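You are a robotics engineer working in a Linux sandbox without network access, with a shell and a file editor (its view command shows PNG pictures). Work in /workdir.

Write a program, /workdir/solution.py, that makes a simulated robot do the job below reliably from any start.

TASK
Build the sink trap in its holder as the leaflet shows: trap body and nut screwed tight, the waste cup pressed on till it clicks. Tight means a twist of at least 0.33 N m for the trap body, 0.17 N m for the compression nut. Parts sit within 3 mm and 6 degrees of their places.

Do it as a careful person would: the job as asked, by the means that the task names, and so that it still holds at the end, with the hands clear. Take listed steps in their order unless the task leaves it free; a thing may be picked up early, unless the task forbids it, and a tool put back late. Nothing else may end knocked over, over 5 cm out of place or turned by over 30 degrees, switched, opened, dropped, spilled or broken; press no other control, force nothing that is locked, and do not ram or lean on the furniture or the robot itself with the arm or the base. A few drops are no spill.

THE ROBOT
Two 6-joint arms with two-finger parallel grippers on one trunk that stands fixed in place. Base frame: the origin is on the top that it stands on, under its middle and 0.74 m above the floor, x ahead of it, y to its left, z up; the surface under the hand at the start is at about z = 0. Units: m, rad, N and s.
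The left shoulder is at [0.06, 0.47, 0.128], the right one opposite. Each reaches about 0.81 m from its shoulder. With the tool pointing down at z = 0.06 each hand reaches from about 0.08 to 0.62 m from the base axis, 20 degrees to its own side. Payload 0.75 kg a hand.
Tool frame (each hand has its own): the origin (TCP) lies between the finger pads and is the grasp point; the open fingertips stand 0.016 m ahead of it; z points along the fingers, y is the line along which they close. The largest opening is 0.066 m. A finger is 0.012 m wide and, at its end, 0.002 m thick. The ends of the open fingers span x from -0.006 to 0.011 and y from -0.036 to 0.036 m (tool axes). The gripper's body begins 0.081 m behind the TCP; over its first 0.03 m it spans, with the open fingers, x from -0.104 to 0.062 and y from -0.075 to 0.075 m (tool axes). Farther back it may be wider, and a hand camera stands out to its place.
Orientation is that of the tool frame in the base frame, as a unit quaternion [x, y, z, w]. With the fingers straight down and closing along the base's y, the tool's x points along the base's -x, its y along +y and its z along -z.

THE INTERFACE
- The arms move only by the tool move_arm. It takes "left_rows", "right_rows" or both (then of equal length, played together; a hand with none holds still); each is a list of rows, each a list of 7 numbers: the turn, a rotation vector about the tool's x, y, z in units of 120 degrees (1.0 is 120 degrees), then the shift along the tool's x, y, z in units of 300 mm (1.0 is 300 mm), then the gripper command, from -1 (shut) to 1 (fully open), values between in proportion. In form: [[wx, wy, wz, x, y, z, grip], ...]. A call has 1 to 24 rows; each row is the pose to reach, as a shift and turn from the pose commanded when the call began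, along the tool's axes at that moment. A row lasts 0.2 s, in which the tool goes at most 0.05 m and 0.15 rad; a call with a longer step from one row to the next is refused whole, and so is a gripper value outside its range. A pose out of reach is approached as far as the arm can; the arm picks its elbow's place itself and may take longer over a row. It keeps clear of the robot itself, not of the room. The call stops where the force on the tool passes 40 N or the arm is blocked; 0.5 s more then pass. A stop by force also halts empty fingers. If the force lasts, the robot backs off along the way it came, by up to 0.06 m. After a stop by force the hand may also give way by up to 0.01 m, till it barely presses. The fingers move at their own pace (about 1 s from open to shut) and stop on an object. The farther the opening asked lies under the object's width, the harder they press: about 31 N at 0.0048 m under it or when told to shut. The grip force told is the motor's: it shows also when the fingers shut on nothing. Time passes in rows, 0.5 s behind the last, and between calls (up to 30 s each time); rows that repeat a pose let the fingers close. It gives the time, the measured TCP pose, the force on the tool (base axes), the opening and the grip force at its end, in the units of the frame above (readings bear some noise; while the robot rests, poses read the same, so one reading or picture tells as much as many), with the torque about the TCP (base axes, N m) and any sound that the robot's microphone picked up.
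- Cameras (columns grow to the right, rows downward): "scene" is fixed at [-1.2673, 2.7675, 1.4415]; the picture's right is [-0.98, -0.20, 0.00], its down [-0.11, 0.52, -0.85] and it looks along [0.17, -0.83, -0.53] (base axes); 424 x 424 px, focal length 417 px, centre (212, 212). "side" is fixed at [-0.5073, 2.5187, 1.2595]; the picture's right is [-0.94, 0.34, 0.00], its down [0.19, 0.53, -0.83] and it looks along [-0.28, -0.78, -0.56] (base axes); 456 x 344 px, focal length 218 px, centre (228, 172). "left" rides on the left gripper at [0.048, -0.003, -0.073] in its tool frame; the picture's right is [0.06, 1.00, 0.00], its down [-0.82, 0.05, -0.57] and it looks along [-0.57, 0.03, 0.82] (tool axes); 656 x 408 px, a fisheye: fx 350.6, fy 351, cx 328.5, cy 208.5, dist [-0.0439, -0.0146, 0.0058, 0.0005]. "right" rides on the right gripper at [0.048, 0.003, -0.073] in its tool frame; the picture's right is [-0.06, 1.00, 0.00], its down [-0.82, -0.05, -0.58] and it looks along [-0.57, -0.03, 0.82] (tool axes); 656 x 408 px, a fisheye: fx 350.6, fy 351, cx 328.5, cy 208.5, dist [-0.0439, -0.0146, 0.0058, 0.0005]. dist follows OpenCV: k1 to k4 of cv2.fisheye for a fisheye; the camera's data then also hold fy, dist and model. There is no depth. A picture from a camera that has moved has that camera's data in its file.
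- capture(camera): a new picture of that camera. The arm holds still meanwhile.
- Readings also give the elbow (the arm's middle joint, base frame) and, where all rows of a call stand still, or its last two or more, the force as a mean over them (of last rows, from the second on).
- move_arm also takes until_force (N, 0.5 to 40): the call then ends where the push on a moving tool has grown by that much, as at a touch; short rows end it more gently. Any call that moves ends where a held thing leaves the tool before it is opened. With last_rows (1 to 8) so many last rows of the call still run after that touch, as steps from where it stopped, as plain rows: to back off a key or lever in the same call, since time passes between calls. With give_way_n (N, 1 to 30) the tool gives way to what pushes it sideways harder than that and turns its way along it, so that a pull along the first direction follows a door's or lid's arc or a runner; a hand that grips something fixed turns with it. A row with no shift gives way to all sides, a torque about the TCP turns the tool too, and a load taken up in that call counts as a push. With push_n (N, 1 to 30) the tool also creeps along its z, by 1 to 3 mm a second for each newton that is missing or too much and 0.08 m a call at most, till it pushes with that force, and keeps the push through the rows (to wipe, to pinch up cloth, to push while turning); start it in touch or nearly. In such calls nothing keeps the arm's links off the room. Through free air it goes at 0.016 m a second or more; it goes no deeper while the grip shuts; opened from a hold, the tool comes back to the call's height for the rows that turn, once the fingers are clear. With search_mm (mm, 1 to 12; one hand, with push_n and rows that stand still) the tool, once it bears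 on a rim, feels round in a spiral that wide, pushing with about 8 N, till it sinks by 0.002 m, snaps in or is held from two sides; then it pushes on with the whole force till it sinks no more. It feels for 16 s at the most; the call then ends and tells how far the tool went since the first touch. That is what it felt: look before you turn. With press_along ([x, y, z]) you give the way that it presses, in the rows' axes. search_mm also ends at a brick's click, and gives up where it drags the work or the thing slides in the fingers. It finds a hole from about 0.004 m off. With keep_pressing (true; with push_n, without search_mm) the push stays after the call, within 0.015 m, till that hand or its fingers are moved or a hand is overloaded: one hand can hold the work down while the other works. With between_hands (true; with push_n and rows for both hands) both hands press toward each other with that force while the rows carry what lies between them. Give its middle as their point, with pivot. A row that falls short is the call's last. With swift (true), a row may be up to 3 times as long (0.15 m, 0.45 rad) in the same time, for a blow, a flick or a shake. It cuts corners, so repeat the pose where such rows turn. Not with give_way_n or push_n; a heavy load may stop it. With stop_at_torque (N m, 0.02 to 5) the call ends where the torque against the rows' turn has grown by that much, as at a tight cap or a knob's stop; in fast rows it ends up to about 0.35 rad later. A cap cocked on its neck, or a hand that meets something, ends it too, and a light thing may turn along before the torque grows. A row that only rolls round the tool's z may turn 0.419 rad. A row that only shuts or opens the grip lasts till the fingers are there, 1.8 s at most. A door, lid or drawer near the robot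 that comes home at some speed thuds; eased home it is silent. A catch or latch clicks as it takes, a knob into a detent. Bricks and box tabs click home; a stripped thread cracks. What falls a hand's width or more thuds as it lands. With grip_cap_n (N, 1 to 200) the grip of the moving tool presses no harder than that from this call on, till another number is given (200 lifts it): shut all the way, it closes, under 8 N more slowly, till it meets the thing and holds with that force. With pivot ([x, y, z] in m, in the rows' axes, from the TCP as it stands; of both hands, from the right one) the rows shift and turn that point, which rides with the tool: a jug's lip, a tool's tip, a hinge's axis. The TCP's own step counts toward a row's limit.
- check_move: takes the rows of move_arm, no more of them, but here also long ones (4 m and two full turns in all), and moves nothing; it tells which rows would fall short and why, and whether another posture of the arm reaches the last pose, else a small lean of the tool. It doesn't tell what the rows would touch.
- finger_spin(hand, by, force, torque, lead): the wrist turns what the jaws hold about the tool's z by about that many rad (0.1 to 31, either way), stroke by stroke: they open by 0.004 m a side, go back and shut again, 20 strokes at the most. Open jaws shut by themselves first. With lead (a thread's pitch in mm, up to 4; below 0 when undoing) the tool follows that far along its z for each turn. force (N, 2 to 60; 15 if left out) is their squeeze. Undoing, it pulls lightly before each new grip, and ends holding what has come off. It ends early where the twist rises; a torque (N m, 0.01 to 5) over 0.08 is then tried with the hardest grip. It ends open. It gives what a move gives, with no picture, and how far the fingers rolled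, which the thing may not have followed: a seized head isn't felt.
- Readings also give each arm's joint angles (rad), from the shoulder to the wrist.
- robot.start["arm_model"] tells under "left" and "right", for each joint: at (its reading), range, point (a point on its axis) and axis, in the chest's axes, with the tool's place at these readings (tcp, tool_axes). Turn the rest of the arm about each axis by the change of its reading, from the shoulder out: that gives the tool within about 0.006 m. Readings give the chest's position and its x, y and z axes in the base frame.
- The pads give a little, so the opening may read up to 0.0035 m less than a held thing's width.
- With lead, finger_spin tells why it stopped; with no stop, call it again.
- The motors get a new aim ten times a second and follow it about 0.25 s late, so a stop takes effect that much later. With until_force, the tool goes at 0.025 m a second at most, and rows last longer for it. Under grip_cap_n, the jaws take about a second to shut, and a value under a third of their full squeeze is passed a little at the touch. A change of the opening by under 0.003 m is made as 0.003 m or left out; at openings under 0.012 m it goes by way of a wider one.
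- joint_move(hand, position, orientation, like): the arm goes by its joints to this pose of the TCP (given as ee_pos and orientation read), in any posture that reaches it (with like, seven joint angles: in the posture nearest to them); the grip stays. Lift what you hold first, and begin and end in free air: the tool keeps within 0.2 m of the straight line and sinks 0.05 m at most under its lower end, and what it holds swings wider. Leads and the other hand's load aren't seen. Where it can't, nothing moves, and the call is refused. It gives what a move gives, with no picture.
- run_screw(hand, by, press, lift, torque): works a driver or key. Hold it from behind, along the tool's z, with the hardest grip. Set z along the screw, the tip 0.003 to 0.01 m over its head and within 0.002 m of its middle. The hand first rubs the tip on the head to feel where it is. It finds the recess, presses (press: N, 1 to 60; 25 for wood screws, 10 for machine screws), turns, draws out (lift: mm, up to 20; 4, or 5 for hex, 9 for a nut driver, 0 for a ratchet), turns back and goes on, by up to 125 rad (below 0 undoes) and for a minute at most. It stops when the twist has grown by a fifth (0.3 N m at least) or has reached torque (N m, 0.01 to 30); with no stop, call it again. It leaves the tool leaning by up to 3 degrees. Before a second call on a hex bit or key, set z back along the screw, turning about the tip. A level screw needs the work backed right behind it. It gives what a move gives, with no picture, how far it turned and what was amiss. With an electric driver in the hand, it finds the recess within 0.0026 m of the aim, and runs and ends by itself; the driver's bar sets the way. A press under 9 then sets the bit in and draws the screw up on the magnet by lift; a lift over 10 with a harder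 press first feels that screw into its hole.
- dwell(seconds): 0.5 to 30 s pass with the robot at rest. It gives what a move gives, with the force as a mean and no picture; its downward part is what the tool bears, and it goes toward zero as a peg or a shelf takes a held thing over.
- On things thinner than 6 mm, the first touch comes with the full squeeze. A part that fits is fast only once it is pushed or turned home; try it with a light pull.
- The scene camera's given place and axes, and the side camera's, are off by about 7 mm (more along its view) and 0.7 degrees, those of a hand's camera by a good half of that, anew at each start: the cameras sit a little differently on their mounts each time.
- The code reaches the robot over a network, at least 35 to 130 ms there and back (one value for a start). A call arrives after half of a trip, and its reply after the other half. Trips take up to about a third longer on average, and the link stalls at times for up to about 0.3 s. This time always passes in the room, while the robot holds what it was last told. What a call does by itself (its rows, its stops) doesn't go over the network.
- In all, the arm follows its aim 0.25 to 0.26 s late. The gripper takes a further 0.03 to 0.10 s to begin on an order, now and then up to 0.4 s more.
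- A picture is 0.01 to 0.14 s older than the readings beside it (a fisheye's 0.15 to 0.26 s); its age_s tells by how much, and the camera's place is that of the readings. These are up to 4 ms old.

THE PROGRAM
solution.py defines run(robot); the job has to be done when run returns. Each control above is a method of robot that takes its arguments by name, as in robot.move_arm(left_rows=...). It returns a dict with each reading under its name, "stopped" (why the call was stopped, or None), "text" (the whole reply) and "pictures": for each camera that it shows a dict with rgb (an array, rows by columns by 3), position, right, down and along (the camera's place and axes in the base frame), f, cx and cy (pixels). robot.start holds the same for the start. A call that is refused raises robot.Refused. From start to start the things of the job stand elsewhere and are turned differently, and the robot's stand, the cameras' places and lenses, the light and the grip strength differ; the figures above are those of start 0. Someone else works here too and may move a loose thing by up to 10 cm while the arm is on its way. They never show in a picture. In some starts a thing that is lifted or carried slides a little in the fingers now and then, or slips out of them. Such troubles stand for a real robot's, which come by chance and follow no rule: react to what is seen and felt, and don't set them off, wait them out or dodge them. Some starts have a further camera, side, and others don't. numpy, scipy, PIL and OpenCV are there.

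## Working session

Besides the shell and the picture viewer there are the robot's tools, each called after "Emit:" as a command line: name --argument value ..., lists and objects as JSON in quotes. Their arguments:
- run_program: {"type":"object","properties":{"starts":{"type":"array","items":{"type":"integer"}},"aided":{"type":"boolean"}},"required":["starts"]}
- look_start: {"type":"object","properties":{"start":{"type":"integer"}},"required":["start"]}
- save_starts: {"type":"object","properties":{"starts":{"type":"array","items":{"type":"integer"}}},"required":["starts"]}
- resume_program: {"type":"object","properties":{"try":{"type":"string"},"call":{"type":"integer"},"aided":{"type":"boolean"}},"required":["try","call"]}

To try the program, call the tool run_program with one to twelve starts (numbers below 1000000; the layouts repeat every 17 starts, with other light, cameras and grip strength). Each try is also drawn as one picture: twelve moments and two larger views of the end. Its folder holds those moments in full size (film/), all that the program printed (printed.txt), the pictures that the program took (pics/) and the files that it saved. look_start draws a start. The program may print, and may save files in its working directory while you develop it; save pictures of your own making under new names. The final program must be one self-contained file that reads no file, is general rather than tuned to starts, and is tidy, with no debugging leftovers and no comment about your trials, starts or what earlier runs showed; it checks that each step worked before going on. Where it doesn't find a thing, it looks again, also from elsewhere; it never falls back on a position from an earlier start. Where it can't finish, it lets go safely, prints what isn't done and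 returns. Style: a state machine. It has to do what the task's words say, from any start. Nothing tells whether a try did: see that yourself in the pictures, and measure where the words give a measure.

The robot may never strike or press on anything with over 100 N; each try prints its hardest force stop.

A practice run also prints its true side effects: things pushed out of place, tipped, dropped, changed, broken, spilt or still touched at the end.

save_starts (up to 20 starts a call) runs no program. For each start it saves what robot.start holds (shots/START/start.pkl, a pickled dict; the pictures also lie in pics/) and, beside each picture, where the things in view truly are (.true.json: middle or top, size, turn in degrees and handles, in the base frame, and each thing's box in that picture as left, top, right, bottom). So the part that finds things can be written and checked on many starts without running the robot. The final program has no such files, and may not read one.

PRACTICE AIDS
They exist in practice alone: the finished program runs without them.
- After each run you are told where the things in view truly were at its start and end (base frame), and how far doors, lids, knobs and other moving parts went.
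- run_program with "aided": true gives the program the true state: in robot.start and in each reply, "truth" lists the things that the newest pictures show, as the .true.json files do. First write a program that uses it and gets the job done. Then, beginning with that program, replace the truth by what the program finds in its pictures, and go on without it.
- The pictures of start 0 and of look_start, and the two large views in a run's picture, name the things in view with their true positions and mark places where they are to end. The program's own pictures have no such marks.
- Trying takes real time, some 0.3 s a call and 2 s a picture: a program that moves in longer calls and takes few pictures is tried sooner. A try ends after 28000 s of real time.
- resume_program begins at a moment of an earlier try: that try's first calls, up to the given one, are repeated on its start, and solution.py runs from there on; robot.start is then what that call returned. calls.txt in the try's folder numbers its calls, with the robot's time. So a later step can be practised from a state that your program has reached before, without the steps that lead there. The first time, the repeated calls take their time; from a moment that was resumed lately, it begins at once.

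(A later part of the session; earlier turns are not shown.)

```bash
cd /workdir && ls && wc -l src/* && cat src/00_head.py src/10_arm.py
```

```text
c.sh
dev
mk.py
pics
runs
s.sh
shots
solution.py
src
start0
t.sh
tr.py
  111 src/00_head.py
  213 src/10_arm.py
  140 src/20_shapes.py
  246 src/30_vision.py
  107 src/40_calib.py
  113 src/50_plan.py
  398 src/60_builder.py
 1328 total
"""Builds the sink trap in its holder, part by part, in the leaflet's order.

The hands' readings are off by several degrees, so the robot first calibrates
both arms on the things in front of it.  Each part then passes through the
states of `Builder`: it is found, gripped, measured in the hand, set in its
place, screwed or pressed home, and checked in a new picture.

Lengths are in m and angles in rad, except in the tables of shapes (mm).
"""
from copy import copy
from dataclasses import dataclass
from itertools import product

import cv2
import numpy as np
from scipy.optimize import least_squares
from scipy.spatial.transform import Rotation

MM = 0.001
DEG = np.pi / 180
UP = np.array([0.0, 0.0, 1.0])


class Setback(Exception):
    """A step did not work; the state machine decides how to go on."""


# ---------------------------------------------------------------- geometry

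def turn(vector):
    return cv2.Rodrigues(np.asarray(vector, float))[0]


def turn_vector(matrix):
    return Rotation.from_matrix(matrix).as_rotvec()


def about_z(angle):
    return turn([0, 0, angle])


def about_y(angle):
    return turn([0, angle, 0])


def wrap(angle, period=2 * np.pi):
    return (angle + period / 2) % period - period / 2


def norm(vectors):
    return np.linalg.norm(vectors, axis=-1)


def unit(vectors):
    return vectors / (norm(vectors)[..., None] + 1e-12)


def heading(vector):
    return np.arctan2(vector[1], vector[0])


class Pose:
    """A frame with origin p and axes R (as columns)."""

    def __init__(self, p=(0, 0, 0), R=None):
        self.p = np.array(p, float)
        self.R = np.eye(3) if R is None else R

    def __mul__(self, other):
        return Pose(self.p + self.R @ other.p, self.R @ other.R)

    def inverse(self):
        return Pose(-self.p @ self.R, self.R.T)

    def outward(self, points):
        return points @ self.R.T + self.p

    def inward(self, points):
        return (points - self.p) @ self.R

    def shifted(self, shift):
        return Pose(self.p + shift, self.R)

    def raised(self, height):
        return self.shifted(height * UP)

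    def nudged(self, twist):
        """Shifted by twist[:3] and turned about its origin by twist[3:]."""
        return Pose(self.p + twist[:3], turn(twist[3:]) @ self.R)

    def twist_from(self, other):
        return np.r_[self.p - other.p, turn_vector(self.R @ other.R.T)]

    def swung(self, angle, centre):
        """Turned about the vertical through centre."""
        R = about_z(angle)
        return Pose(centre + R @ (self.p - centre), R @ self.R)

    @property
    def yaw(self):
        return heading(self.R[:, 0])

    @property
    def tilt(self):
        return np.arccos(np.clip(self.R[2, 2], -1, 1))


def hand_axes(yaw, lean):
    """Fingers down, then leaning toward the heading yaw, where the camera looks too."""
    return about_z(yaw) @ about_y(np.pi - lean)


# -------------------------------------------------------------------- arms

UPPER_ARM = np.array([0.0595, 0.0, 0.3])
FOREARM = 0.3
HAND = 0.1998
REACH = 0.601
WIDEST = 0.066
JOINT_LOW = np.array([-2.9, -0.9, 0.25, -2.9, 0.25, -2.95])
JOINT_HIGH = np.array([2.9, 1.19, 3.0, 2.9, 2.15, 2.95])
JOINT_DRAG = np.array([0.07, 0.55, 0.25, 0.1, 0.07, 0.07]) * DEG     # how far friction keeps a joint behind
SHOULDER_SLIP = 1.1 * DEG
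TOUCH = 9.0     # N; a push that friction alone does not explain


def stated_camera(picture):
    return Pose(picture["position"], turn(turn_vector(np.c_[picture["right"], picture["down"], picture["along"]])))


class Arm:
    """One arm.  Poses going in and out are true ones; `errors` links them to the readings.

    errors holds the joints' zeros, the twist of the arm's foot and that of the camera's mount.
    """

    SPREAD = np.r_[np.array([1.5, 1, 1, 3, 3, 3]) * DEG, [9 * MM] * 3, [0.3 * DEG] * 3,
                   [0.2 * MM] * 3, [0.2 * DEG] * 3]

    def __init__(self, robot, name):
        self.robot = robot
        self.name = name
        model = robot.start["arm_model"][name]
        self.shoulder = np.add(model["point"][1], robot.start["chest position"])
        self.sense = np.sign(model["axis"][0][2])
        self.side = np.sign(self.shoulder[1])
        self.errors = np.zeros(18)
        self.reply = robot.start
        self.command = self.reading
        self.drag = np.zeros(6)
        self.opening = WIDEST
        self.clicks = 0
        self.stated_mount = self.reading.inverse() * stated_camera(robot.start["pictures"][name])
        self.seen_mount = self.stated_mount

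    def read(self, what):
        return np.array(self.reply[f"{self.name}_{what}"], float)

    @property
    def reading(self):
        return Pose(self.read("ee_pos"), Rotation.from_quat(self.read("orientation")).as_matrix())

    @property
    def joints(self):
        return np.delete(self.read("joint angles"), 2)

    @property
    def gap(self):
        return float(self.read("finger_gap"))

    @property
    def pose(self):
        return self.true_pose(self.reading, self.joints, self.errors)

    @property
    def mount(self):
        return self.mount_for(self.errors)

    def mount_for(self, errors):
        return Pose().nudged(errors[12:]) * self.seen_mount

    def forward(self, q):
        upper = about_z(self.sense * q[0]) @ about_y(q[1])
        fore = upper @ about_y(q[2])
        hand = fore @ about_z(self.sense * q[3]) @ about_y(q[4]) @ about_z(self.sense * q[5])
        return Pose(self.shoulder + upper @ UPPER_ARM + FOREARM * fore[:, 2] + HAND * hand[:, 2], hand)

    def backward(self, pose):
        """Joint angles for a pose; the arm is stretched toward one that is too far."""
        wrist = pose.p - HAND * pose.R[:, 2] - self.shoulder
        upper, crank = norm(UPPER_ARM), np.arctan2(UPPER_ARM[0], UPPER_ARM[2])
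        cosine = (wrist @ wrist - upper ** 2 - FOREARM ** 2) / (2 * upper * FOREARM)
        bend = np.arccos(np.clip(cosine, -1, 0.99))
        lift = (np.arctan2(norm(wrist[:2]), wrist[2]) - crank
                - np.arctan2(FOREARM * np.sin(bend), upper + FOREARM * np.cos(bend)))
        rest = (about_z(heading(wrist)) @ about_y(lift + bend + crank)).T @ pose.R
        return np.array([self.sense * heading(wrist), lift, bend + crank,
                         self.sense * heading(rest[:, 2]), np.arccos(np.clip(rest[2, 2], -1, 1)),
                         self.sense * np.arctan2(rest[2, 1], -rest[2, 0])])

    def foot(self, errors):
        return Pose(self.shoulder).nudged(errors[6:12]) * Pose(-self.shoulder)

    def true_pose(self, reading, joints, errors):
        slip = self.forward(joints + errors[:6]).twist_from(self.forward(joints))
        return self.foot(errors) * reading.nudged(slip)

    def joints_for(self, pose):
        return self.backward(self.foot(self.errors).inverse() * pose) - self.errors[:6]

    def reading_for(self, pose):
        return self.forward(self.joints_for(pose))

    def bearing(self, point):
        return heading(point - self.shoulder)

    def reaches(self, pose, spare=0.0):
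        """Whether the pose is within the joints' ranges with the elbow kept over the arm's foot."""
        q = self.joints_for(pose)
        reading = self.forward(q)
        wrist = reading.p - HAND * reading.R[:, 2] - self.shoulder
        overhang = self.side * UPPER_ARM[2] * np.sin(q[1]) * np.sin(self.sense * q[0])
        return bool(norm(wrist) < REACH - spare and norm(wrist[:2]) > 0.1 and overhang < 0.085
                    and np.all(q > JOINT_LOW) and np.all(q < JOINT_HIGH))

    def play(self, commands, **options):
        """Runs commanded poses as rows; returns why the arm stopped, or None."""
        for first in range(0, len(commands), 24):
            batch = commands[first:first + 24]
            steps = [self.command.inverse() * command for command in batch]
            grip = float(np.clip(2 * self.opening / WIDEST - 1, -1, 1))
            rows = [np.r_[turn_vector(step.R) / (120 * DEG), step.p / 0.3, grip].tolist() for step in steps]
            self.reply = self.robot.move_arm(**{f"{self.name}_rows": rows}, **options)
            self.clicks += "snap" in self.reply["text"] or "click" in self.reply["text"]
            stopped = self.reply["stopped"] or ("out of reach" if "out of reach" in self.reply["text"] else None)
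            if stopped:
                self.command, self.drag = self.reading, np.zeros(6)
                return stopped
            for change in np.diff([self.backward(command) for command in [self.command] + batch], axis=0):
                self.drag = np.clip(self.drag + change, -JOINT_DRAG, JOINT_DRAG)
            self.command = batch[-1]
        return None

    def path(self, start, end, stride):
        """Readings from one to another, with all joints turning evenly."""
        first, last = self.backward(start), self.backward(end)
        probes = [self.forward(q) for q in np.linspace(first, last, 9)]
        twists = np.array([after.twist_from(before) for before, after in zip(probes, probes[1:])])
        count = int(8 * max(norm(twists[:, :3]).max() / stride, norm(twists[:, 3:]).max() / 0.135)) + 1
        return [self.forward(q) for q in np.linspace(first, last, count + 1)[1:]]

    def go(self, *poses, stride=0.035, rest=0):
        """Moves through free air by way of the poses."""
        commands = [self.command]
        for pose in poses:
            commands += self.path(commands[-1], self.reading_for(pose), stride)
        stopped = self.play(commands[1:] + commands[-1:] * rest)
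        if stopped:
            raise Setback(stopped)

    def rise(self, height, rest=0):
        here = self.pose
        self.go(*map(here.raised, np.linspace(0, height, int(height / 0.012) + 2)[1:]), rest=rest)

    def aimed_at(self, point, distance, yaw, lean):
        """The pose from which the camera has the point in the middle of its picture."""
        axes, mount = hand_axes(yaw, lean), self.mount
        return Pose(point - axes @ (mount.p + distance * mount.R[:, 2]), axes)

    def step(self, goal, frame, sink, gain, fine=False):
        """Lowers the command by sink and corrects it sideways toward the goal of a frame that rides on the tool.

        The shoulder sticks and slips by millimetres, so fine steps leave it at rest where the elbow can stand in.
        """
        twist = goal.twist_from(self.pose * frame) * gain * np.array([1, 1, 0, 0.6, 0.6, 1])
        twist[2] = -sink
        q, weights = self.joints, np.array([1, 1, 1, 0.03, 0.03, 0.1])
        fine = fine and q[1] + q[2] < 135 * DEG
        slopes = np.array([(self.forward(q + nudge) * frame).twist_from(self.forward(q) * frame)
                           for nudge in 1e-5 * np.diag([1, not fine, 1, 1, 1, 1])]) * weights / 1e-5
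        change = np.linalg.solve(slopes @ slopes.T + 1e-6 * np.eye(6), slopes @ (twist * weights))
        slack = (np.sign(change) * JOINT_DRAG - self.drag) * np.minimum(abs(change) / (0.1 * DEG), 1)
        if fine:
            slack[1] = -self.drag[1]
        stopped = self.play([self.forward(self.backward(self.command) + change + slack)])
        if stopped:
            raise Setback(stopped)
        return (self.pose * frame).p - goal.p

    @property
    def push(self):
        return self.read("wrist_force")[2]

    def lower(self, goal, frame=Pose(), stride=3 * MM, gain=0.6, exact=False):
        """Sinks stepwise to the goal; returns the height left where it is held up before."""
        heights = [(self.pose * frame).p[2] - goal.p[2]]
        while heights[-1] > 0.5 * MM and self.push < TOUCH:
            fine = exact and heights[-1] < SHOULDER_SLIP * norm(goal.p - self.shoulder)
            heights.append(self.step(goal, frame, np.clip(0.6 * heights[-1], 0.7 * MM, stride), gain, fine)[2])
            if len(heights) > 12 and heights[-12] - heights[-1] < 0.5 * MM:
                break
        return heights[-1]

    def settle(self, goal, frame=Pose()):
        """Makes up the last millimetres to the goal."""
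        miss = (self.pose * frame).p - goal.p
        for _ in range(8):
            if norm(miss) > 1.2 * MM and (self.push < TOUCH or miss[2] < 0):
                miss = self.step(goal, frame, 0.6 * miss[2], 0.6, fine=True)

    def lift(self, height, frame=Pose()):
        """Rises stepwise, so that the joints' friction does not drag the hand aside."""
        goal = (self.pose * frame).raised(height)
        for _ in range(40):
            if self.step(goal, frame, -2.5 * MM, 0.7)[2] >= 0:
                return
        raise Setback("the hand does not rise")

    def grip(self, opening, force=200):
        self.opening = opening
        self.play([self.command] * 2, grip_cap_n=force)

    def look(self, close_up=True):
        return View(self, self.robot.capture(camera=self.name)["pictures"][self.name], close_up)
```

```bash
cd /workdir && cat src/50_plan.py
```

```text
# ---------------------------------------------------------------- planning

@dataclass
class Step:
    """One picture of the leaflet.  Lengths are in mm; heights are those of the part's foot over the table."""

    shape: Shape
    onto: Shape         # the part whose rim it has to meet
    entry: float        # the height at which it meets that rim
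    rest: float         # the height to which it sinks by its weight
    seat: float         # the height at which it ends
    width: float        # between the fingers
    tips: float         # the fingertips over its foot
    squeeze: float      # N
    wall: float = 0     # the radius at which a ring is pinched
    torque: float = 0   # N m, if it is screwed
    ledge: tuple = ()   # where the fingertips can press it home: their gap, and their height over its foot
    press: float = 12   # N, the most with which they do

    @property
    def opening(self):
        return min(WIDEST, (self.width + 12) * MM)


STEPS = [
    Step(BOWL, HOLDER, entry=39, rest=25, seat=25, width=58, tips=27, squeeze=25),
    Step(CATCHER, BOWL, entry=87, rest=41, seat=41, width=13, tips=47, squeeze=20),
    Step(BOWL_SEAL, BOWL, entry=87, rest=71, seat=71, width=4, tips=1, squeeze=15, wall=26.3, ledge=(51, 5)),
    Step(BODY, BOWL, entry=87, rest=82, seat=76, width=41, tips=55, squeeze=25, torque=0.47),
    Step(PIPE, BODY, entry=144, rest=114, seat=114, width=32, tips=45, squeeze=20),
    Step(PIPE_SEAL, PIPE, entry=187, rest=144, seat=144, width=4, tips=2, squeeze=15, wall=18.4, ledge=(35, 8)),
    Step(THRUST_RING, PIPE, entry=187, rest=152, seat=152, width=4, tips=1, squeeze=15, wall=18.4, ledge=(35, 5)),
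    Step(NUT, PIPE, entry=187, rest=140, seat=134, width=52, tips=7, squeeze=25, torque=0.28),
    Step(CUP, PIPE, entry=187, rest=174, seat=171, width=58, tips=19, squeeze=25, ledge=(28, 21), press=36),
    Step(STRAINER, CUP, entry=210, rest=192, seat=192, width=13, tips=20, squeeze=20),
]
FINGER_POINTS = np.array([(x, side * y, z) for side in (1, -1) for x, y, z in (
    (4, 2, 16), (14, 14, -12), (-11, 4, -12), (24, 35, -35), (-20, 6, -35), (24, 42, -60))]) * MM
HAND_POINTS = np.array([(x, y, z) for x in (-104, -70, -35, 0, 30, 62) for y in (-75, -38, 0, 38, 75)
                        for z in (-81, -125)] + [(55, y, -68) for y in (-20, 20)]
                       + [(x, 0, z) for x in (-45, 45) for z in (-160, -200)]) * MM
HOVER = 0.02    # how far over a rim a part or the fingertips wait for a last look


def tips_at(point, yaw, lean, aside=0.0):
    """The hand's pose with the lowest edge of its fingertips at the point, or so far aside of it."""
    axes = hand_axes(yaw, lean)
    return Pose(point - axes @ [(2 + 8 * np.sin(lean)) * MM, aside, 16 * MM], axes)


def clearance(pose, opening, places, but=None, load=np.zeros((0, 3))):
    """The distance of the hand and its load from the parts, the mast and the ground beyond the parts.

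    That ground is kept clear of for the leaflet and whatever else stands there.
    """
    hand = pose.outward(HAND_POINTS)
    fingers = FINGER_POINTS + np.sign(FINGER_POINTS) * [0, opening / 2, 0]
    points = np.vstack([hand, pose.outward(fingers), pose.outward(load)])
    feet = np.array([place.p for place in places.values()] + [[0.33, -0.3, 0]])
    x, y, z = points.T
    gaps = [hand[:, 2] - 0.008,
            np.maximum(feet[:, 0].max() + 0.07 + 0.35 * z - x, z - 0.28),
            np.maximum(y - feet[:, 1].min() + 0.07, z - 0.085),
            np.hypot(x - 0.03, y) - 0.06]
    for shape, place in places.items():
        if shape is not but:
            gaps.append(np.maximum(norm((points - place.p)[:, :2]) - shape.radius, z - place.p[2] - shape.height))
    return np.concatenate(gaps).min()


def plan_view(arm, point, distance, swing, places):
    """A free pose that has the point in view, from as near that distance and side as can be, or None."""
    options = sorted((abs(lean - 15) + abs(more) + 500 * farther, lean, swing + more, distance + farther)
                     for lean in range(-30, 50, 5) for more in np.sign(swing) * np.array([0, 25, 50, 75, -20, -45])
                     for farther in (0, 0.04, 0.08, 0.14))
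    poses = (arm.aimed_at(point, far, arm.bearing(point) + angle * DEG, lean * DEG) for _, lean, angle, far in options)
    return next((pose for pose in poses if arm.reaches(pose, 0.003) and clearance(pose, WIDEST, places) > 0.02), None)


def plan_grasp(arms, step, places):
    """The arm and the grasp with which the part can be both picked up and set, leaning as little as can be."""
    point = places[step.shape].p + step.tips * MM * UP
    above = np.r_[places[step.onto].p[:2], (step.entry + step.tips) * MM + HOVER + 0.01]
    options = []
    for arm in (arm for arm in arms if arm.side * point[1] > -0.1):
        for lean, aside in product(np.arange(0, 51, 5) * DEG, {step.wall * MM, -step.wall * MM}):
            if not arm.reaches(tips_at(above, arm.bearing(above), lean, aside), 0.003):
                continue
            for swing in np.arange(-135, 136, 15) * DEG:
                grasp = tips_at(point, arm.bearing(point) + swing, lean, aside)
                room = clearance(grasp, step.opening, places, step.shape)
                if room > 0 and arm.reaches(grasp, 0.01) and arm.reaches(grasp.raised(0.12), 0.005):
                    across_rest = abs(grasp.R[0, 1]) ** 4 if step.wall else 0
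                    options.append((lean + 0.1 * abs(swing) + 40 * max(0.025 - room, 0) + across_rest, arm, grasp))
    if not options:
        raise Setback("no free grasp is in reach")
    return min(options, key=lambda option: option[0])[1:]


def plan_stroke(arms, point, places, sweeps):
    """The arm and the poses for a clockwise sweep (degrees) of the fingertips about the vertical through the point."""
    loose = {shape: place for shape, place in places.items() if shape is HOLDER or norm((place.p - point)[:2]) > 0.02}
    options = []
    for arm, lean, sweep in product(arms, range(0, 36, 5), sweeps):
        poses = [tips_at(point, arm.bearing(point) + (sweep / 2 - angle) * DEG, lean * DEG)
                 for angle in range(0, sweep + 1, 8)]
        if all(arm.reaches(pose.raised(HOVER), 0.003) and clearance(pose, WIDEST, loose) > 0 for pose in poses):
            options.append((lean - sweep / 10 + norm(point - arm.shoulder), arm, poses))
    if not options:
        raise Setback("the trap is out of reach")
    return min(options, key=lambda option: option[0])[1:]
```

```bash
cd /workdir && cat src/60_builder.py
```

```text
# ----------------------------------------------------------- state machine

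SURVEY = [(0.27, 0.28, 0, -15), (0.30, 0.40, -60, -15), (0.30, 0.24, 70, -20), (0.24, 0.24, 100, -15),
          (0.28, 0.25, -90, 0), (0.22, 0.10, -20, -10)]     # x, y, yaw and lean of the left hand
SEARCH_SPOTS = np.array([(x, y, 0) for x in (0.2, 0.4) for y in (-0.27, -0.08, 0.12, 0.32)])
RETRY_SHIFTS = np.array([(0, 0, 0), (0, 0, 0), (2.5, 0, 0), (-2.5, 0, 0), (0, 2.5, 0), (0, -2.5, 0)]) * MM
PITCH = 3 * MM
HOLD_DOWN = 13  # N
PATIENCE = 10   # setbacks for one part


class Builder:
    """Each state is a method that returns the next state's name or raises a Setback."""

    def __init__(self, robot):
        self.robot = robot
        self.arms = [Arm(robot, name) for name in ("left", "right")]
        self.places = {}        # where each thing was last seen
        self.done = 0           # steps of the leaflet
        self.setbacks = 0
        self.misses = 0         # of the rim, with the part now in hand
        self.presses = 0
        self.fastened = False
        self.grasp = None
        self.held = None        # the part in the tool's frame
        self.goal = None        # the part as it meets the rim

    def run(self, state="survey"):
        while state:
            try:
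                state = getattr(self, state)()
            except (Setback, self.robot.Refused) as setback:
                print(f"{self.step.shape.name}, {state}: {setback}")
                self.setbacks += 1
                state = None if state == "give_up" else "recover" if self.setbacks < PATIENCE else "give_up"
        if self.done < len(STEPS):
            print("Not done:", ", ".join(step.shape.name for step in STEPS[self.done:]))

    @property
    def step(self):
        return STEPS[min(self.done, len(STEPS) - 1)]

    @property
    def stack(self):
        return [HOLDER] + [step.shape for step in STEPS[:self.done]]

    def on_axis(self, height):
        return np.r_[self.places[self.step.onto].p[:2], height * MM]

    # Moving and looking.

    def travel(self, goal, rest=2):
        """Takes the hand up, across and down, as low as clears everything on the way."""
        arm, here = self.arm, self.arm.pose
        carried = self.step.shape if self.held else None
        load = self.held.outward(carried.edges[::9, 0]) if carried else np.zeros((0, 3))

        def room(pose):
            return min(clearance(pose, arm.opening, self.places, carried, load), 0.022)

        ends, ways = (here, goal), []
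        for height in max(here.p[2], goal.p[2]) + np.arange(0, 0.2, 0.02):
            raised = [pose.raised(height - pose.p[2]) for pose in ends]
            ends = [higher if arm.reaches(higher) else pose for higher, pose in zip(raised, ends)]
            readings = arm.path(*map(arm.reading_for, ends), stride=0.02)
            ways.append((min(room(arm.true_pose(pose, arm.backward(pose), arm.errors)) for pose in readings), ends))
            if ways[-1][0] > min(room(here), room(goal)) - 0.005:
                break
        most = max(free for free, _ in ways)
        tr('TIGHTWAY', most) if most < 0.01 else 0
        arm.go(*next(ends for free, ends in ways if free > most - 0.002), goal, rest=rest)

    def park(self):
        self.travel(Pose([0.3, self.arm.side * 0.37, 0.2], hand_axes(-self.arm.side * 0.5, 0)), rest=0)

    def use(self, arm):
        if arm is not self.arm:
            self.park()
            self.arm = arm

    def use_nearest(self, point):
        self.use(min(self.arms, key=lambda arm: norm(point - arm.shoulder)))

    def look_at(self, point, distance, close_up=True):
        views = []
        for swing in (-28, 28):
            pose = plan_view(self.arm, point, distance, swing + 7 * (self.setbacks % 3), self.places)
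            if pose:
                self.travel(pose)
                views.append(self.arm.look(close_up))
        return views

    def holding(self):
        return self.held is not None and self.arm.gap > 0.3 * self.step.width * MM

    def close(self, squeeze):
        self.arm.grip(0, squeeze)
        if abs(self.arm.gap / MM - self.step.width + 1) > min(3.5, self.step.width / 2):
            raise Setback("the fingers did not close on it")

    def measure(self):
        """Looks at the part in the hand."""
        if not self.holding():
            raise Setback("the hand is empty")
        view = self.arm.look()
        found = find_in_hand(view, self.step.shape, self.held)
        tr('held', self.arm.gap, round(found.support, 2), found.pose.twist_from(self.held) / doubt(1, 1, 1, 1))
        if found.support > 0.3:
            self.held = found.pose
        return view

    def withdraw(self):
        """Lifts the open fingers clear of the trap."""
        step, arm = self.step, self.arm
        top = max(step.entry * MM, step.rest * MM + step.shape.height) + 0.016
        arm.lift(np.clip(top - arm.pose.p[2], 0.004, 0.02))
        arm.rise(max(top + HOVER - arm.pose.p[2], 0.01))
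        arm.opening = WIDEST

    # The states.

    def survey(self):
        """Looks over the table with both hands and calibrates them."""
        tours = {arm: [Pose([x, arm.side * y, 0.2], hand_axes(arm.side * yaw * DEG, lean * DEG))
                       for x, y, yaw, lean in SURVEY] for arm in self.arms}
        for arm in self.arms:
            arm.go(tours[arm][0])
        views = []
        for arm in self.arms:
            for pose in filter(arm.reaches, tours[arm]):
                arm.go(pose, rest=2)
                views.append(arm.look(close_up=False))
            spots, scores = max((search([view], HOLDER, TABLE_MIDDLE, 0.3, 0, 2 * MM) for view in views[-2:]),
                                key=lambda result: result[1].max())
            holder = spots[np.argmax(scores)] + HOLDER.crown
            for swing, least_lean, distance in ((-50, 0, 0.2), (0, 25, 0.27), (50, 0, 0.2), (0, -15, 0.17)):
                poses = [arm.aimed_at(holder, distance, arm.bearing(holder) + swing * DEG, lean * DEG)
                         for lean in range(least_lean, 50, 5)]
                poses = [pose.raised(max(0.12 - pose.p[2], 0)) for pose in poses]
                for pose in [pose for pose in poses if arm.reaches(pose, 0.005)][:1]:
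                    arm.go(pose, rest=2)
                    views.append(arm.look(close_up=False))
            self.arm = arm
            self.park()
        self.places = calibrate(self.arms, views)
        return "locate"

    def locate(self):
        """Takes a close look at where the next part was last seen."""
        shape = self.step.shape
        if shape not in self.places:
            return "search"
        place = self.places[shape]
        self.use_nearest(place.p)
        views = self.look_at(place.p + shape.height / 2 * UP, 0.18)
        screens = neighbours(shape, place, self.places)
        found = seek(views, shape, place, 5, 5, screens=screens)
        found = seek(views, shape, best_turn(views, shape, found.pose, screens), 1, 1, screens=screens)
        tr('locate', round(found.support, 2), found.count, found.pose.twist_from(place) / doubt(1, 1, 1, 1), round(found.pose.yaw / DEG))
        if found.support < 0.45:
            return "search"
        self.places[shape] = found.pose
        return "pick"

    def search(self):
        """Looks for a missing part: round its last place, then all over the table."""
        shape = self.step.shape
        self.setbacks += 1
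        last = self.places.pop(shape, Pose(TABLE_MIDDLE)).p * [1, 1, 0]
        for spot in [last, *sorted(SEARCH_SPOTS, key=lambda spot: norm(spot - last))]:
            self.use_nearest(spot)
            found = find(self.look_at(spot, 0.3, close_up=False), shape, spot, 0.15, self.places, (0, 4, 12, 25))
            tr('search', spot, found and (round(found.support, 2), found.pose.p / MM))
            if found and self.setbacks < PATIENCE:
                self.places[shape] = found.pose
                return "locate"
        return "give_up"

    def pick(self):
        step, shape = self.step, self.step.shape
        arm, grasp = plan_grasp(self.arms, step, self.places)
        self.use(arm)
        rise = shape.height - step.tips * MM + HOVER
        self.travel(grasp.shifted(grasp.R[:, 2] * rise / grasp.R[2, 2]))
        found = seek([arm.look()], shape, self.places[shape], 5, 0)
        shift = found.pose.p - self.places[shape].p
        tr('pick', arm.name, 'lean', round(180 - grasp.tilt / DEG), round(found.support, 2), found.count, shift / MM)
        if found.support < 0.4:
            raise Setback("it is no longer there")
        self.grasp, place = grasp.shifted(shift), self.places[shape].shifted(shift)
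        arm.opening = step.opening
        arm.go(self.grasp.raised(rise - 0.005))
        if arm.lower(self.grasp, stride=5 * MM, exact=True) > 3 * MM:
            raise Setback("the fingers met something")
        self.close(step.squeeze)
        self.held = arm.pose.inverse() * place
        self.misses, self.presses, self.fastened = 0, 0, False
        arm.lift(0.008, self.held)
        arm.rise(HOVER, rest=2)
        self.measure()
        return "carry"

    def carry(self):
        """Brings the part over the trap, upright, and the bowl with its flats along the holder's."""
        step, arm = self.step, self.arm
        entry = self.on_axis(step.entry)
        yaw = arm.bearing(entry) + np.pi / 2 - heading(self.held.R[1])
        if step.shape is BOWL:
            yaw += wrap(self.places[HOLDER].yaw - yaw, BOWL.period)
        self.goal = Pose(entry, about_z(yaw))
        self.travel(self.goal.raised(HOVER + 0.01) * self.held.inverse(), rest=0)
        arm.go(self.goal.raised(HOVER) * self.held.inverse(), rest=1)
        return "align"

    def align(self):
        """Measures both the part and the rim under it, and lowers the part to that rim."""
        step, arm = self.step, self.arm
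        view, place = self.measure(), self.places[step.onto]
        screens = [(shape, self.places[shape]) for shape in self.stack if shape is not step.onto]
        found = seek([view], step.onto, place, 4, 0, screens=screens + [(step.shape, arm.pose * self.held)])
        sight, shift = unit(self.goal.p - view.camera.p), found.pose.p - place.p
        shift -= sight * (shift @ sight)
        tr('target', round(found.support, 2), found.count, shift / MM, round(found.pose.yaw / DEG - place.yaw / DEG, 1))
        if found.support > 0.45 and found.count > 25:
            self.goal = self.goal.shifted(shift)
        self.goal = self.goal.shifted(about_z(heading(sight)) @ RETRY_SHIFTS[self.misses % len(RETRY_SHIFTS)])
        arm.settle(self.goal.raised(max((arm.pose * self.held).p[2] - self.goal.p[2], 0.008)), self.held)
        return "insert"

    def insert(self):
        """Lowers the part into its place, twisting it to and fro if it sticks.  A ring is only started."""
        step, arm = self.step, self.arm
        rest = self.goal.raised(-(step.tips if step.wall else step.entry - step.rest) * MM)
        arm.clicks = 0
        arm.lower(self.goal.raised(MM), self.held, stride=2.5 * MM, exact=step.wall > 0)
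        left = arm.lower(rest, self.held, gain=0.25, exact=step.wall > 0)
        for angle in (5, -5, 10, -10, 15, -15):
            if left < 3 * MM:
                break
            for _ in range(4):
                arm.step(Pose((arm.pose * self.held).p, about_z(angle * DEG) @ rest.R), self.held, 0, 0.35)
            left = arm.lower(Pose(rest.p, about_z((arm.pose * self.held).yaw)), self.held, gain=0.25)
            tr('twist', angle, round(left / MM, 1))
        self.measure()
        miss = (arm.pose * self.held).p - rest.p
        tr('miss', miss / MM)
        if miss[2] > 3.5 * MM or (step.wall and norm(miss[:2]) > 2.5 * MM):
            self.misses += 1
            raise Setback("it missed the rim")
        return "release"

    def release(self):
        self.arm.grip(self.step.opening)
        self.held = None
        self.places[self.step.shape] = Pose(self.on_axis(self.step.rest), self.goal.R)
        self.withdraw()
        return "inspect"

    def inspect(self):
        """Looks whether the part sits in its place, and decides what it still needs."""
        step, shape = self.step, self.step.shape
        seat = Pose(self.on_axis(step.seat), self.goal.R)
        views = self.look_at(np.r_[seat.p[:2], max(seat.p[2] + shape.height, step.entry * MM)], 0.17)
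        screens = [(other, self.places[other]) for other in self.stack]
        found = seek(views, shape, seat.raised(4 * MM), 4, 8, screens=screens)
        found = seek(views, shape, best_turn(views, shape, found.pose, screens), 2, 2, tilt=3, screens=screens)
        off = found.pose.p - seat.p
        tr('inspect', round(found.support, 2), found.count, off / MM, round(found.pose.tilt / DEG, 1), round(found.pose.yaw / DEG))
        seen = found.support > (0.55 if step.wall else 0.35) and norm(off[:2]) < 6 * MM
        seated = seen and off[2] < 2.5 * MM and found.pose.tilt < 6 * DEG
        if step.wall and not seated and self.presses < 2:
            return "press"
        if not seen:
            return "search"
        self.places[shape] = Pose(found.pose.outward(shape.crown) - shape.crown, about_z(found.pose.yaw))
        if not self.fastened and (step.torque or shape is CUP):
            return "screw" if step.torque else "press"
        if not seated:
            self.fastened = False
            raise Setback("it is not home")
        self.done += 1
        self.setbacks = 0
        return "locate" if self.done < len(STEPS) else "finish"

    def screw(self):
        """Runs the part down its thread in strokes with a light grip, then tightens it with a hard one."""
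        step, place = self.step, self.places[self.step.shape]
        arm, poses = plan_stroke(self.arms, place.p + (step.tips + 2) * MM * UP, self.places, (192, 144, 96, 64))
        self.use(arm)
        self.travel(poses[0].raised(max(step.entry * MM - place.p[2], step.shape.height) - step.tips * MM + HOVER))
        arm.opening = step.opening
        arm.lower(poses[0], stride=4 * MM, exact=True)
        sinks = np.arange(len(poses)) * PITCH * 8 / 360
        way = max(place.p[2] - step.seat * MM, 0)
        tr('screw', arm.name, len(poses), round(180 - poses[0].tilt / DEG), round(way / MM, 1))
        snug = False
        for sunk in np.arange(0, way + 2 * PITCH, sinks[-1]):
            stroke = [pose.raised(-min(sunk + sink, way)) for pose, sink in zip(poses, sinks)]
            arm.settle(stroke[0])
            trim = arm.command.twist_from(arm.reading_for(stroke[0]))
            rows = [arm.reading_for(pose).nudged(trim) for pose in stroke]
            if snug or sunk > way + PITCH:
                self.fastened = self.tighten()
                break
            self.close(10)
            snug = "torque" in (arm.play(rows[1:], stop_at_torque=0.12) or "")
            tr('stroke', (arm.pose.p - stroke[-1].p) / MM, round(arm.joints[5] / DEG), arm.push, arm.read("wrist_torque")[2], arm.gap)
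            arm.grip(step.opening)
            reached = np.argmin([norm(row.twist_from(arm.command)[3:]) for row in rows])
            arm.play([row.raised(sink - sinks[reached]) for row, sink in zip(rows, sinks)][reached::-1])
        arm.grip(step.opening)
        self.withdraw()
        if not self.fastened:
            raise Setback("it is not tight yet")
        return "inspect"

    def tighten(self):
        """Turns the part on by degrees, pressing so that the holder stays put; returns whether it came tight."""
        arm = self.arm
        self.close(200)
        tr('hard', arm.read("grasp_force"), arm.gap)
        start = self.places[self.step.shape].raised(self.step.tips * MM)
        frame, twists = arm.pose.inverse() * start, [0.0, 0.0]
        for _ in range(70):
            lead = -3 * DEG if arm.push > HOLD_DOWN - 4 else 0
            goal = Pose(start.p, about_z((arm.pose * frame).yaw + lead))
            miss = arm.step(goal, frame, np.clip(0.3 * (HOLD_DOWN - arm.push), -1, 1.5) * MM, 0.35)
            twists.append(arm.read("wrist_torque")[2])
            tr('tighten', 0, 0, '%d/%d' % (100 * twists[-1], arm.push))
            if min(twists[-2:]) > self.step.torque or miss[2] < -6 * MM or sum(twists) > 20 * self.step.torque:
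                break
        tr('turned', round(wrap((arm.pose * frame).yaw - start.yaw) / DEG), miss / MM, arm.gap)
        arm.play([arm.command.swung(2 * DEG, start.p)])
        for _ in range(12):
            if arm.push > 2:
                arm.step(arm.pose * frame, frame, -1.5 * MM, 0)
        return min(twists[-2:]) > self.step.torque

    def press(self):
        """Presses the part home with the fingertips; the cup has to click."""
        step, place = self.step, self.places[self.step.shape]
        gap, height = np.array(step.ledge) * MM
        arm, (pose,) = plan_stroke(self.arms, np.r_[place.p[:2], step.seat * MM + height], self.places, (0,))
        clicks, arm.clicks = self.arm.clicks, 0
        self.presses += 1
        self.use(arm)
        arm.opening = gap
        self.travel(pose.raised((step.entry - step.seat) * MM + step.shape.height - height + 0.005))
        left = arm.lower(pose, stride=4 * MM)
        tr('press', arm.name, round(180 - pose.tilt / DEG), left / MM)
        for _ in range(40):
            if clicks or arm.clicks or arm.push > step.press or left < -5 * MM:
                break
            left = arm.step(pose, Pose(), 1.5 * MM, 0.3)[2]
        self.fastened = bool(clicks or arm.clicks) or step.shape is not CUP
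        self.withdraw()
        if not self.fastened:
            raise Setback("it did not click")
        return "inspect"

    def recover(self):
        """Gets the hand clear after a setback and takes the step up again where it stands."""
        arm, shape = self.arm, self.step.shape
        if not self.places:
            return "survey"
        if self.holding():
            arm.lift(0.012, self.held)
            self.measure()
            return "carry"
        if self.held:
            self.places[shape], self.held = Pose((arm.pose * self.held).p * [1, 1, 0]), None
        arm.grip(max(arm.opening, self.step.opening))
        arm.rise(0.04)
        arm.opening = WIDEST
        on_trap = shape in self.places and norm((self.places[shape].p - self.on_axis(0))[:2]) < 0.02
        return "inspect" if on_trap else "locate"

    def give_up(self):
        """Puts back what the hand holds."""
        if self.holding():
            home = self.places[self.step.shape]
            self.travel(home.raised(HOVER) * self.held.inverse())
            self.arm.lower(home, self.held)
        self.arm.grip(max(self.arm.opening, self.step.opening))
        self.held = None
        self.arm.rise(0.04)
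        self.park()

    def finish(self):
        self.park()
        print("The sink trap is built.")


def run(robot):
    Builder(robot).run()
```

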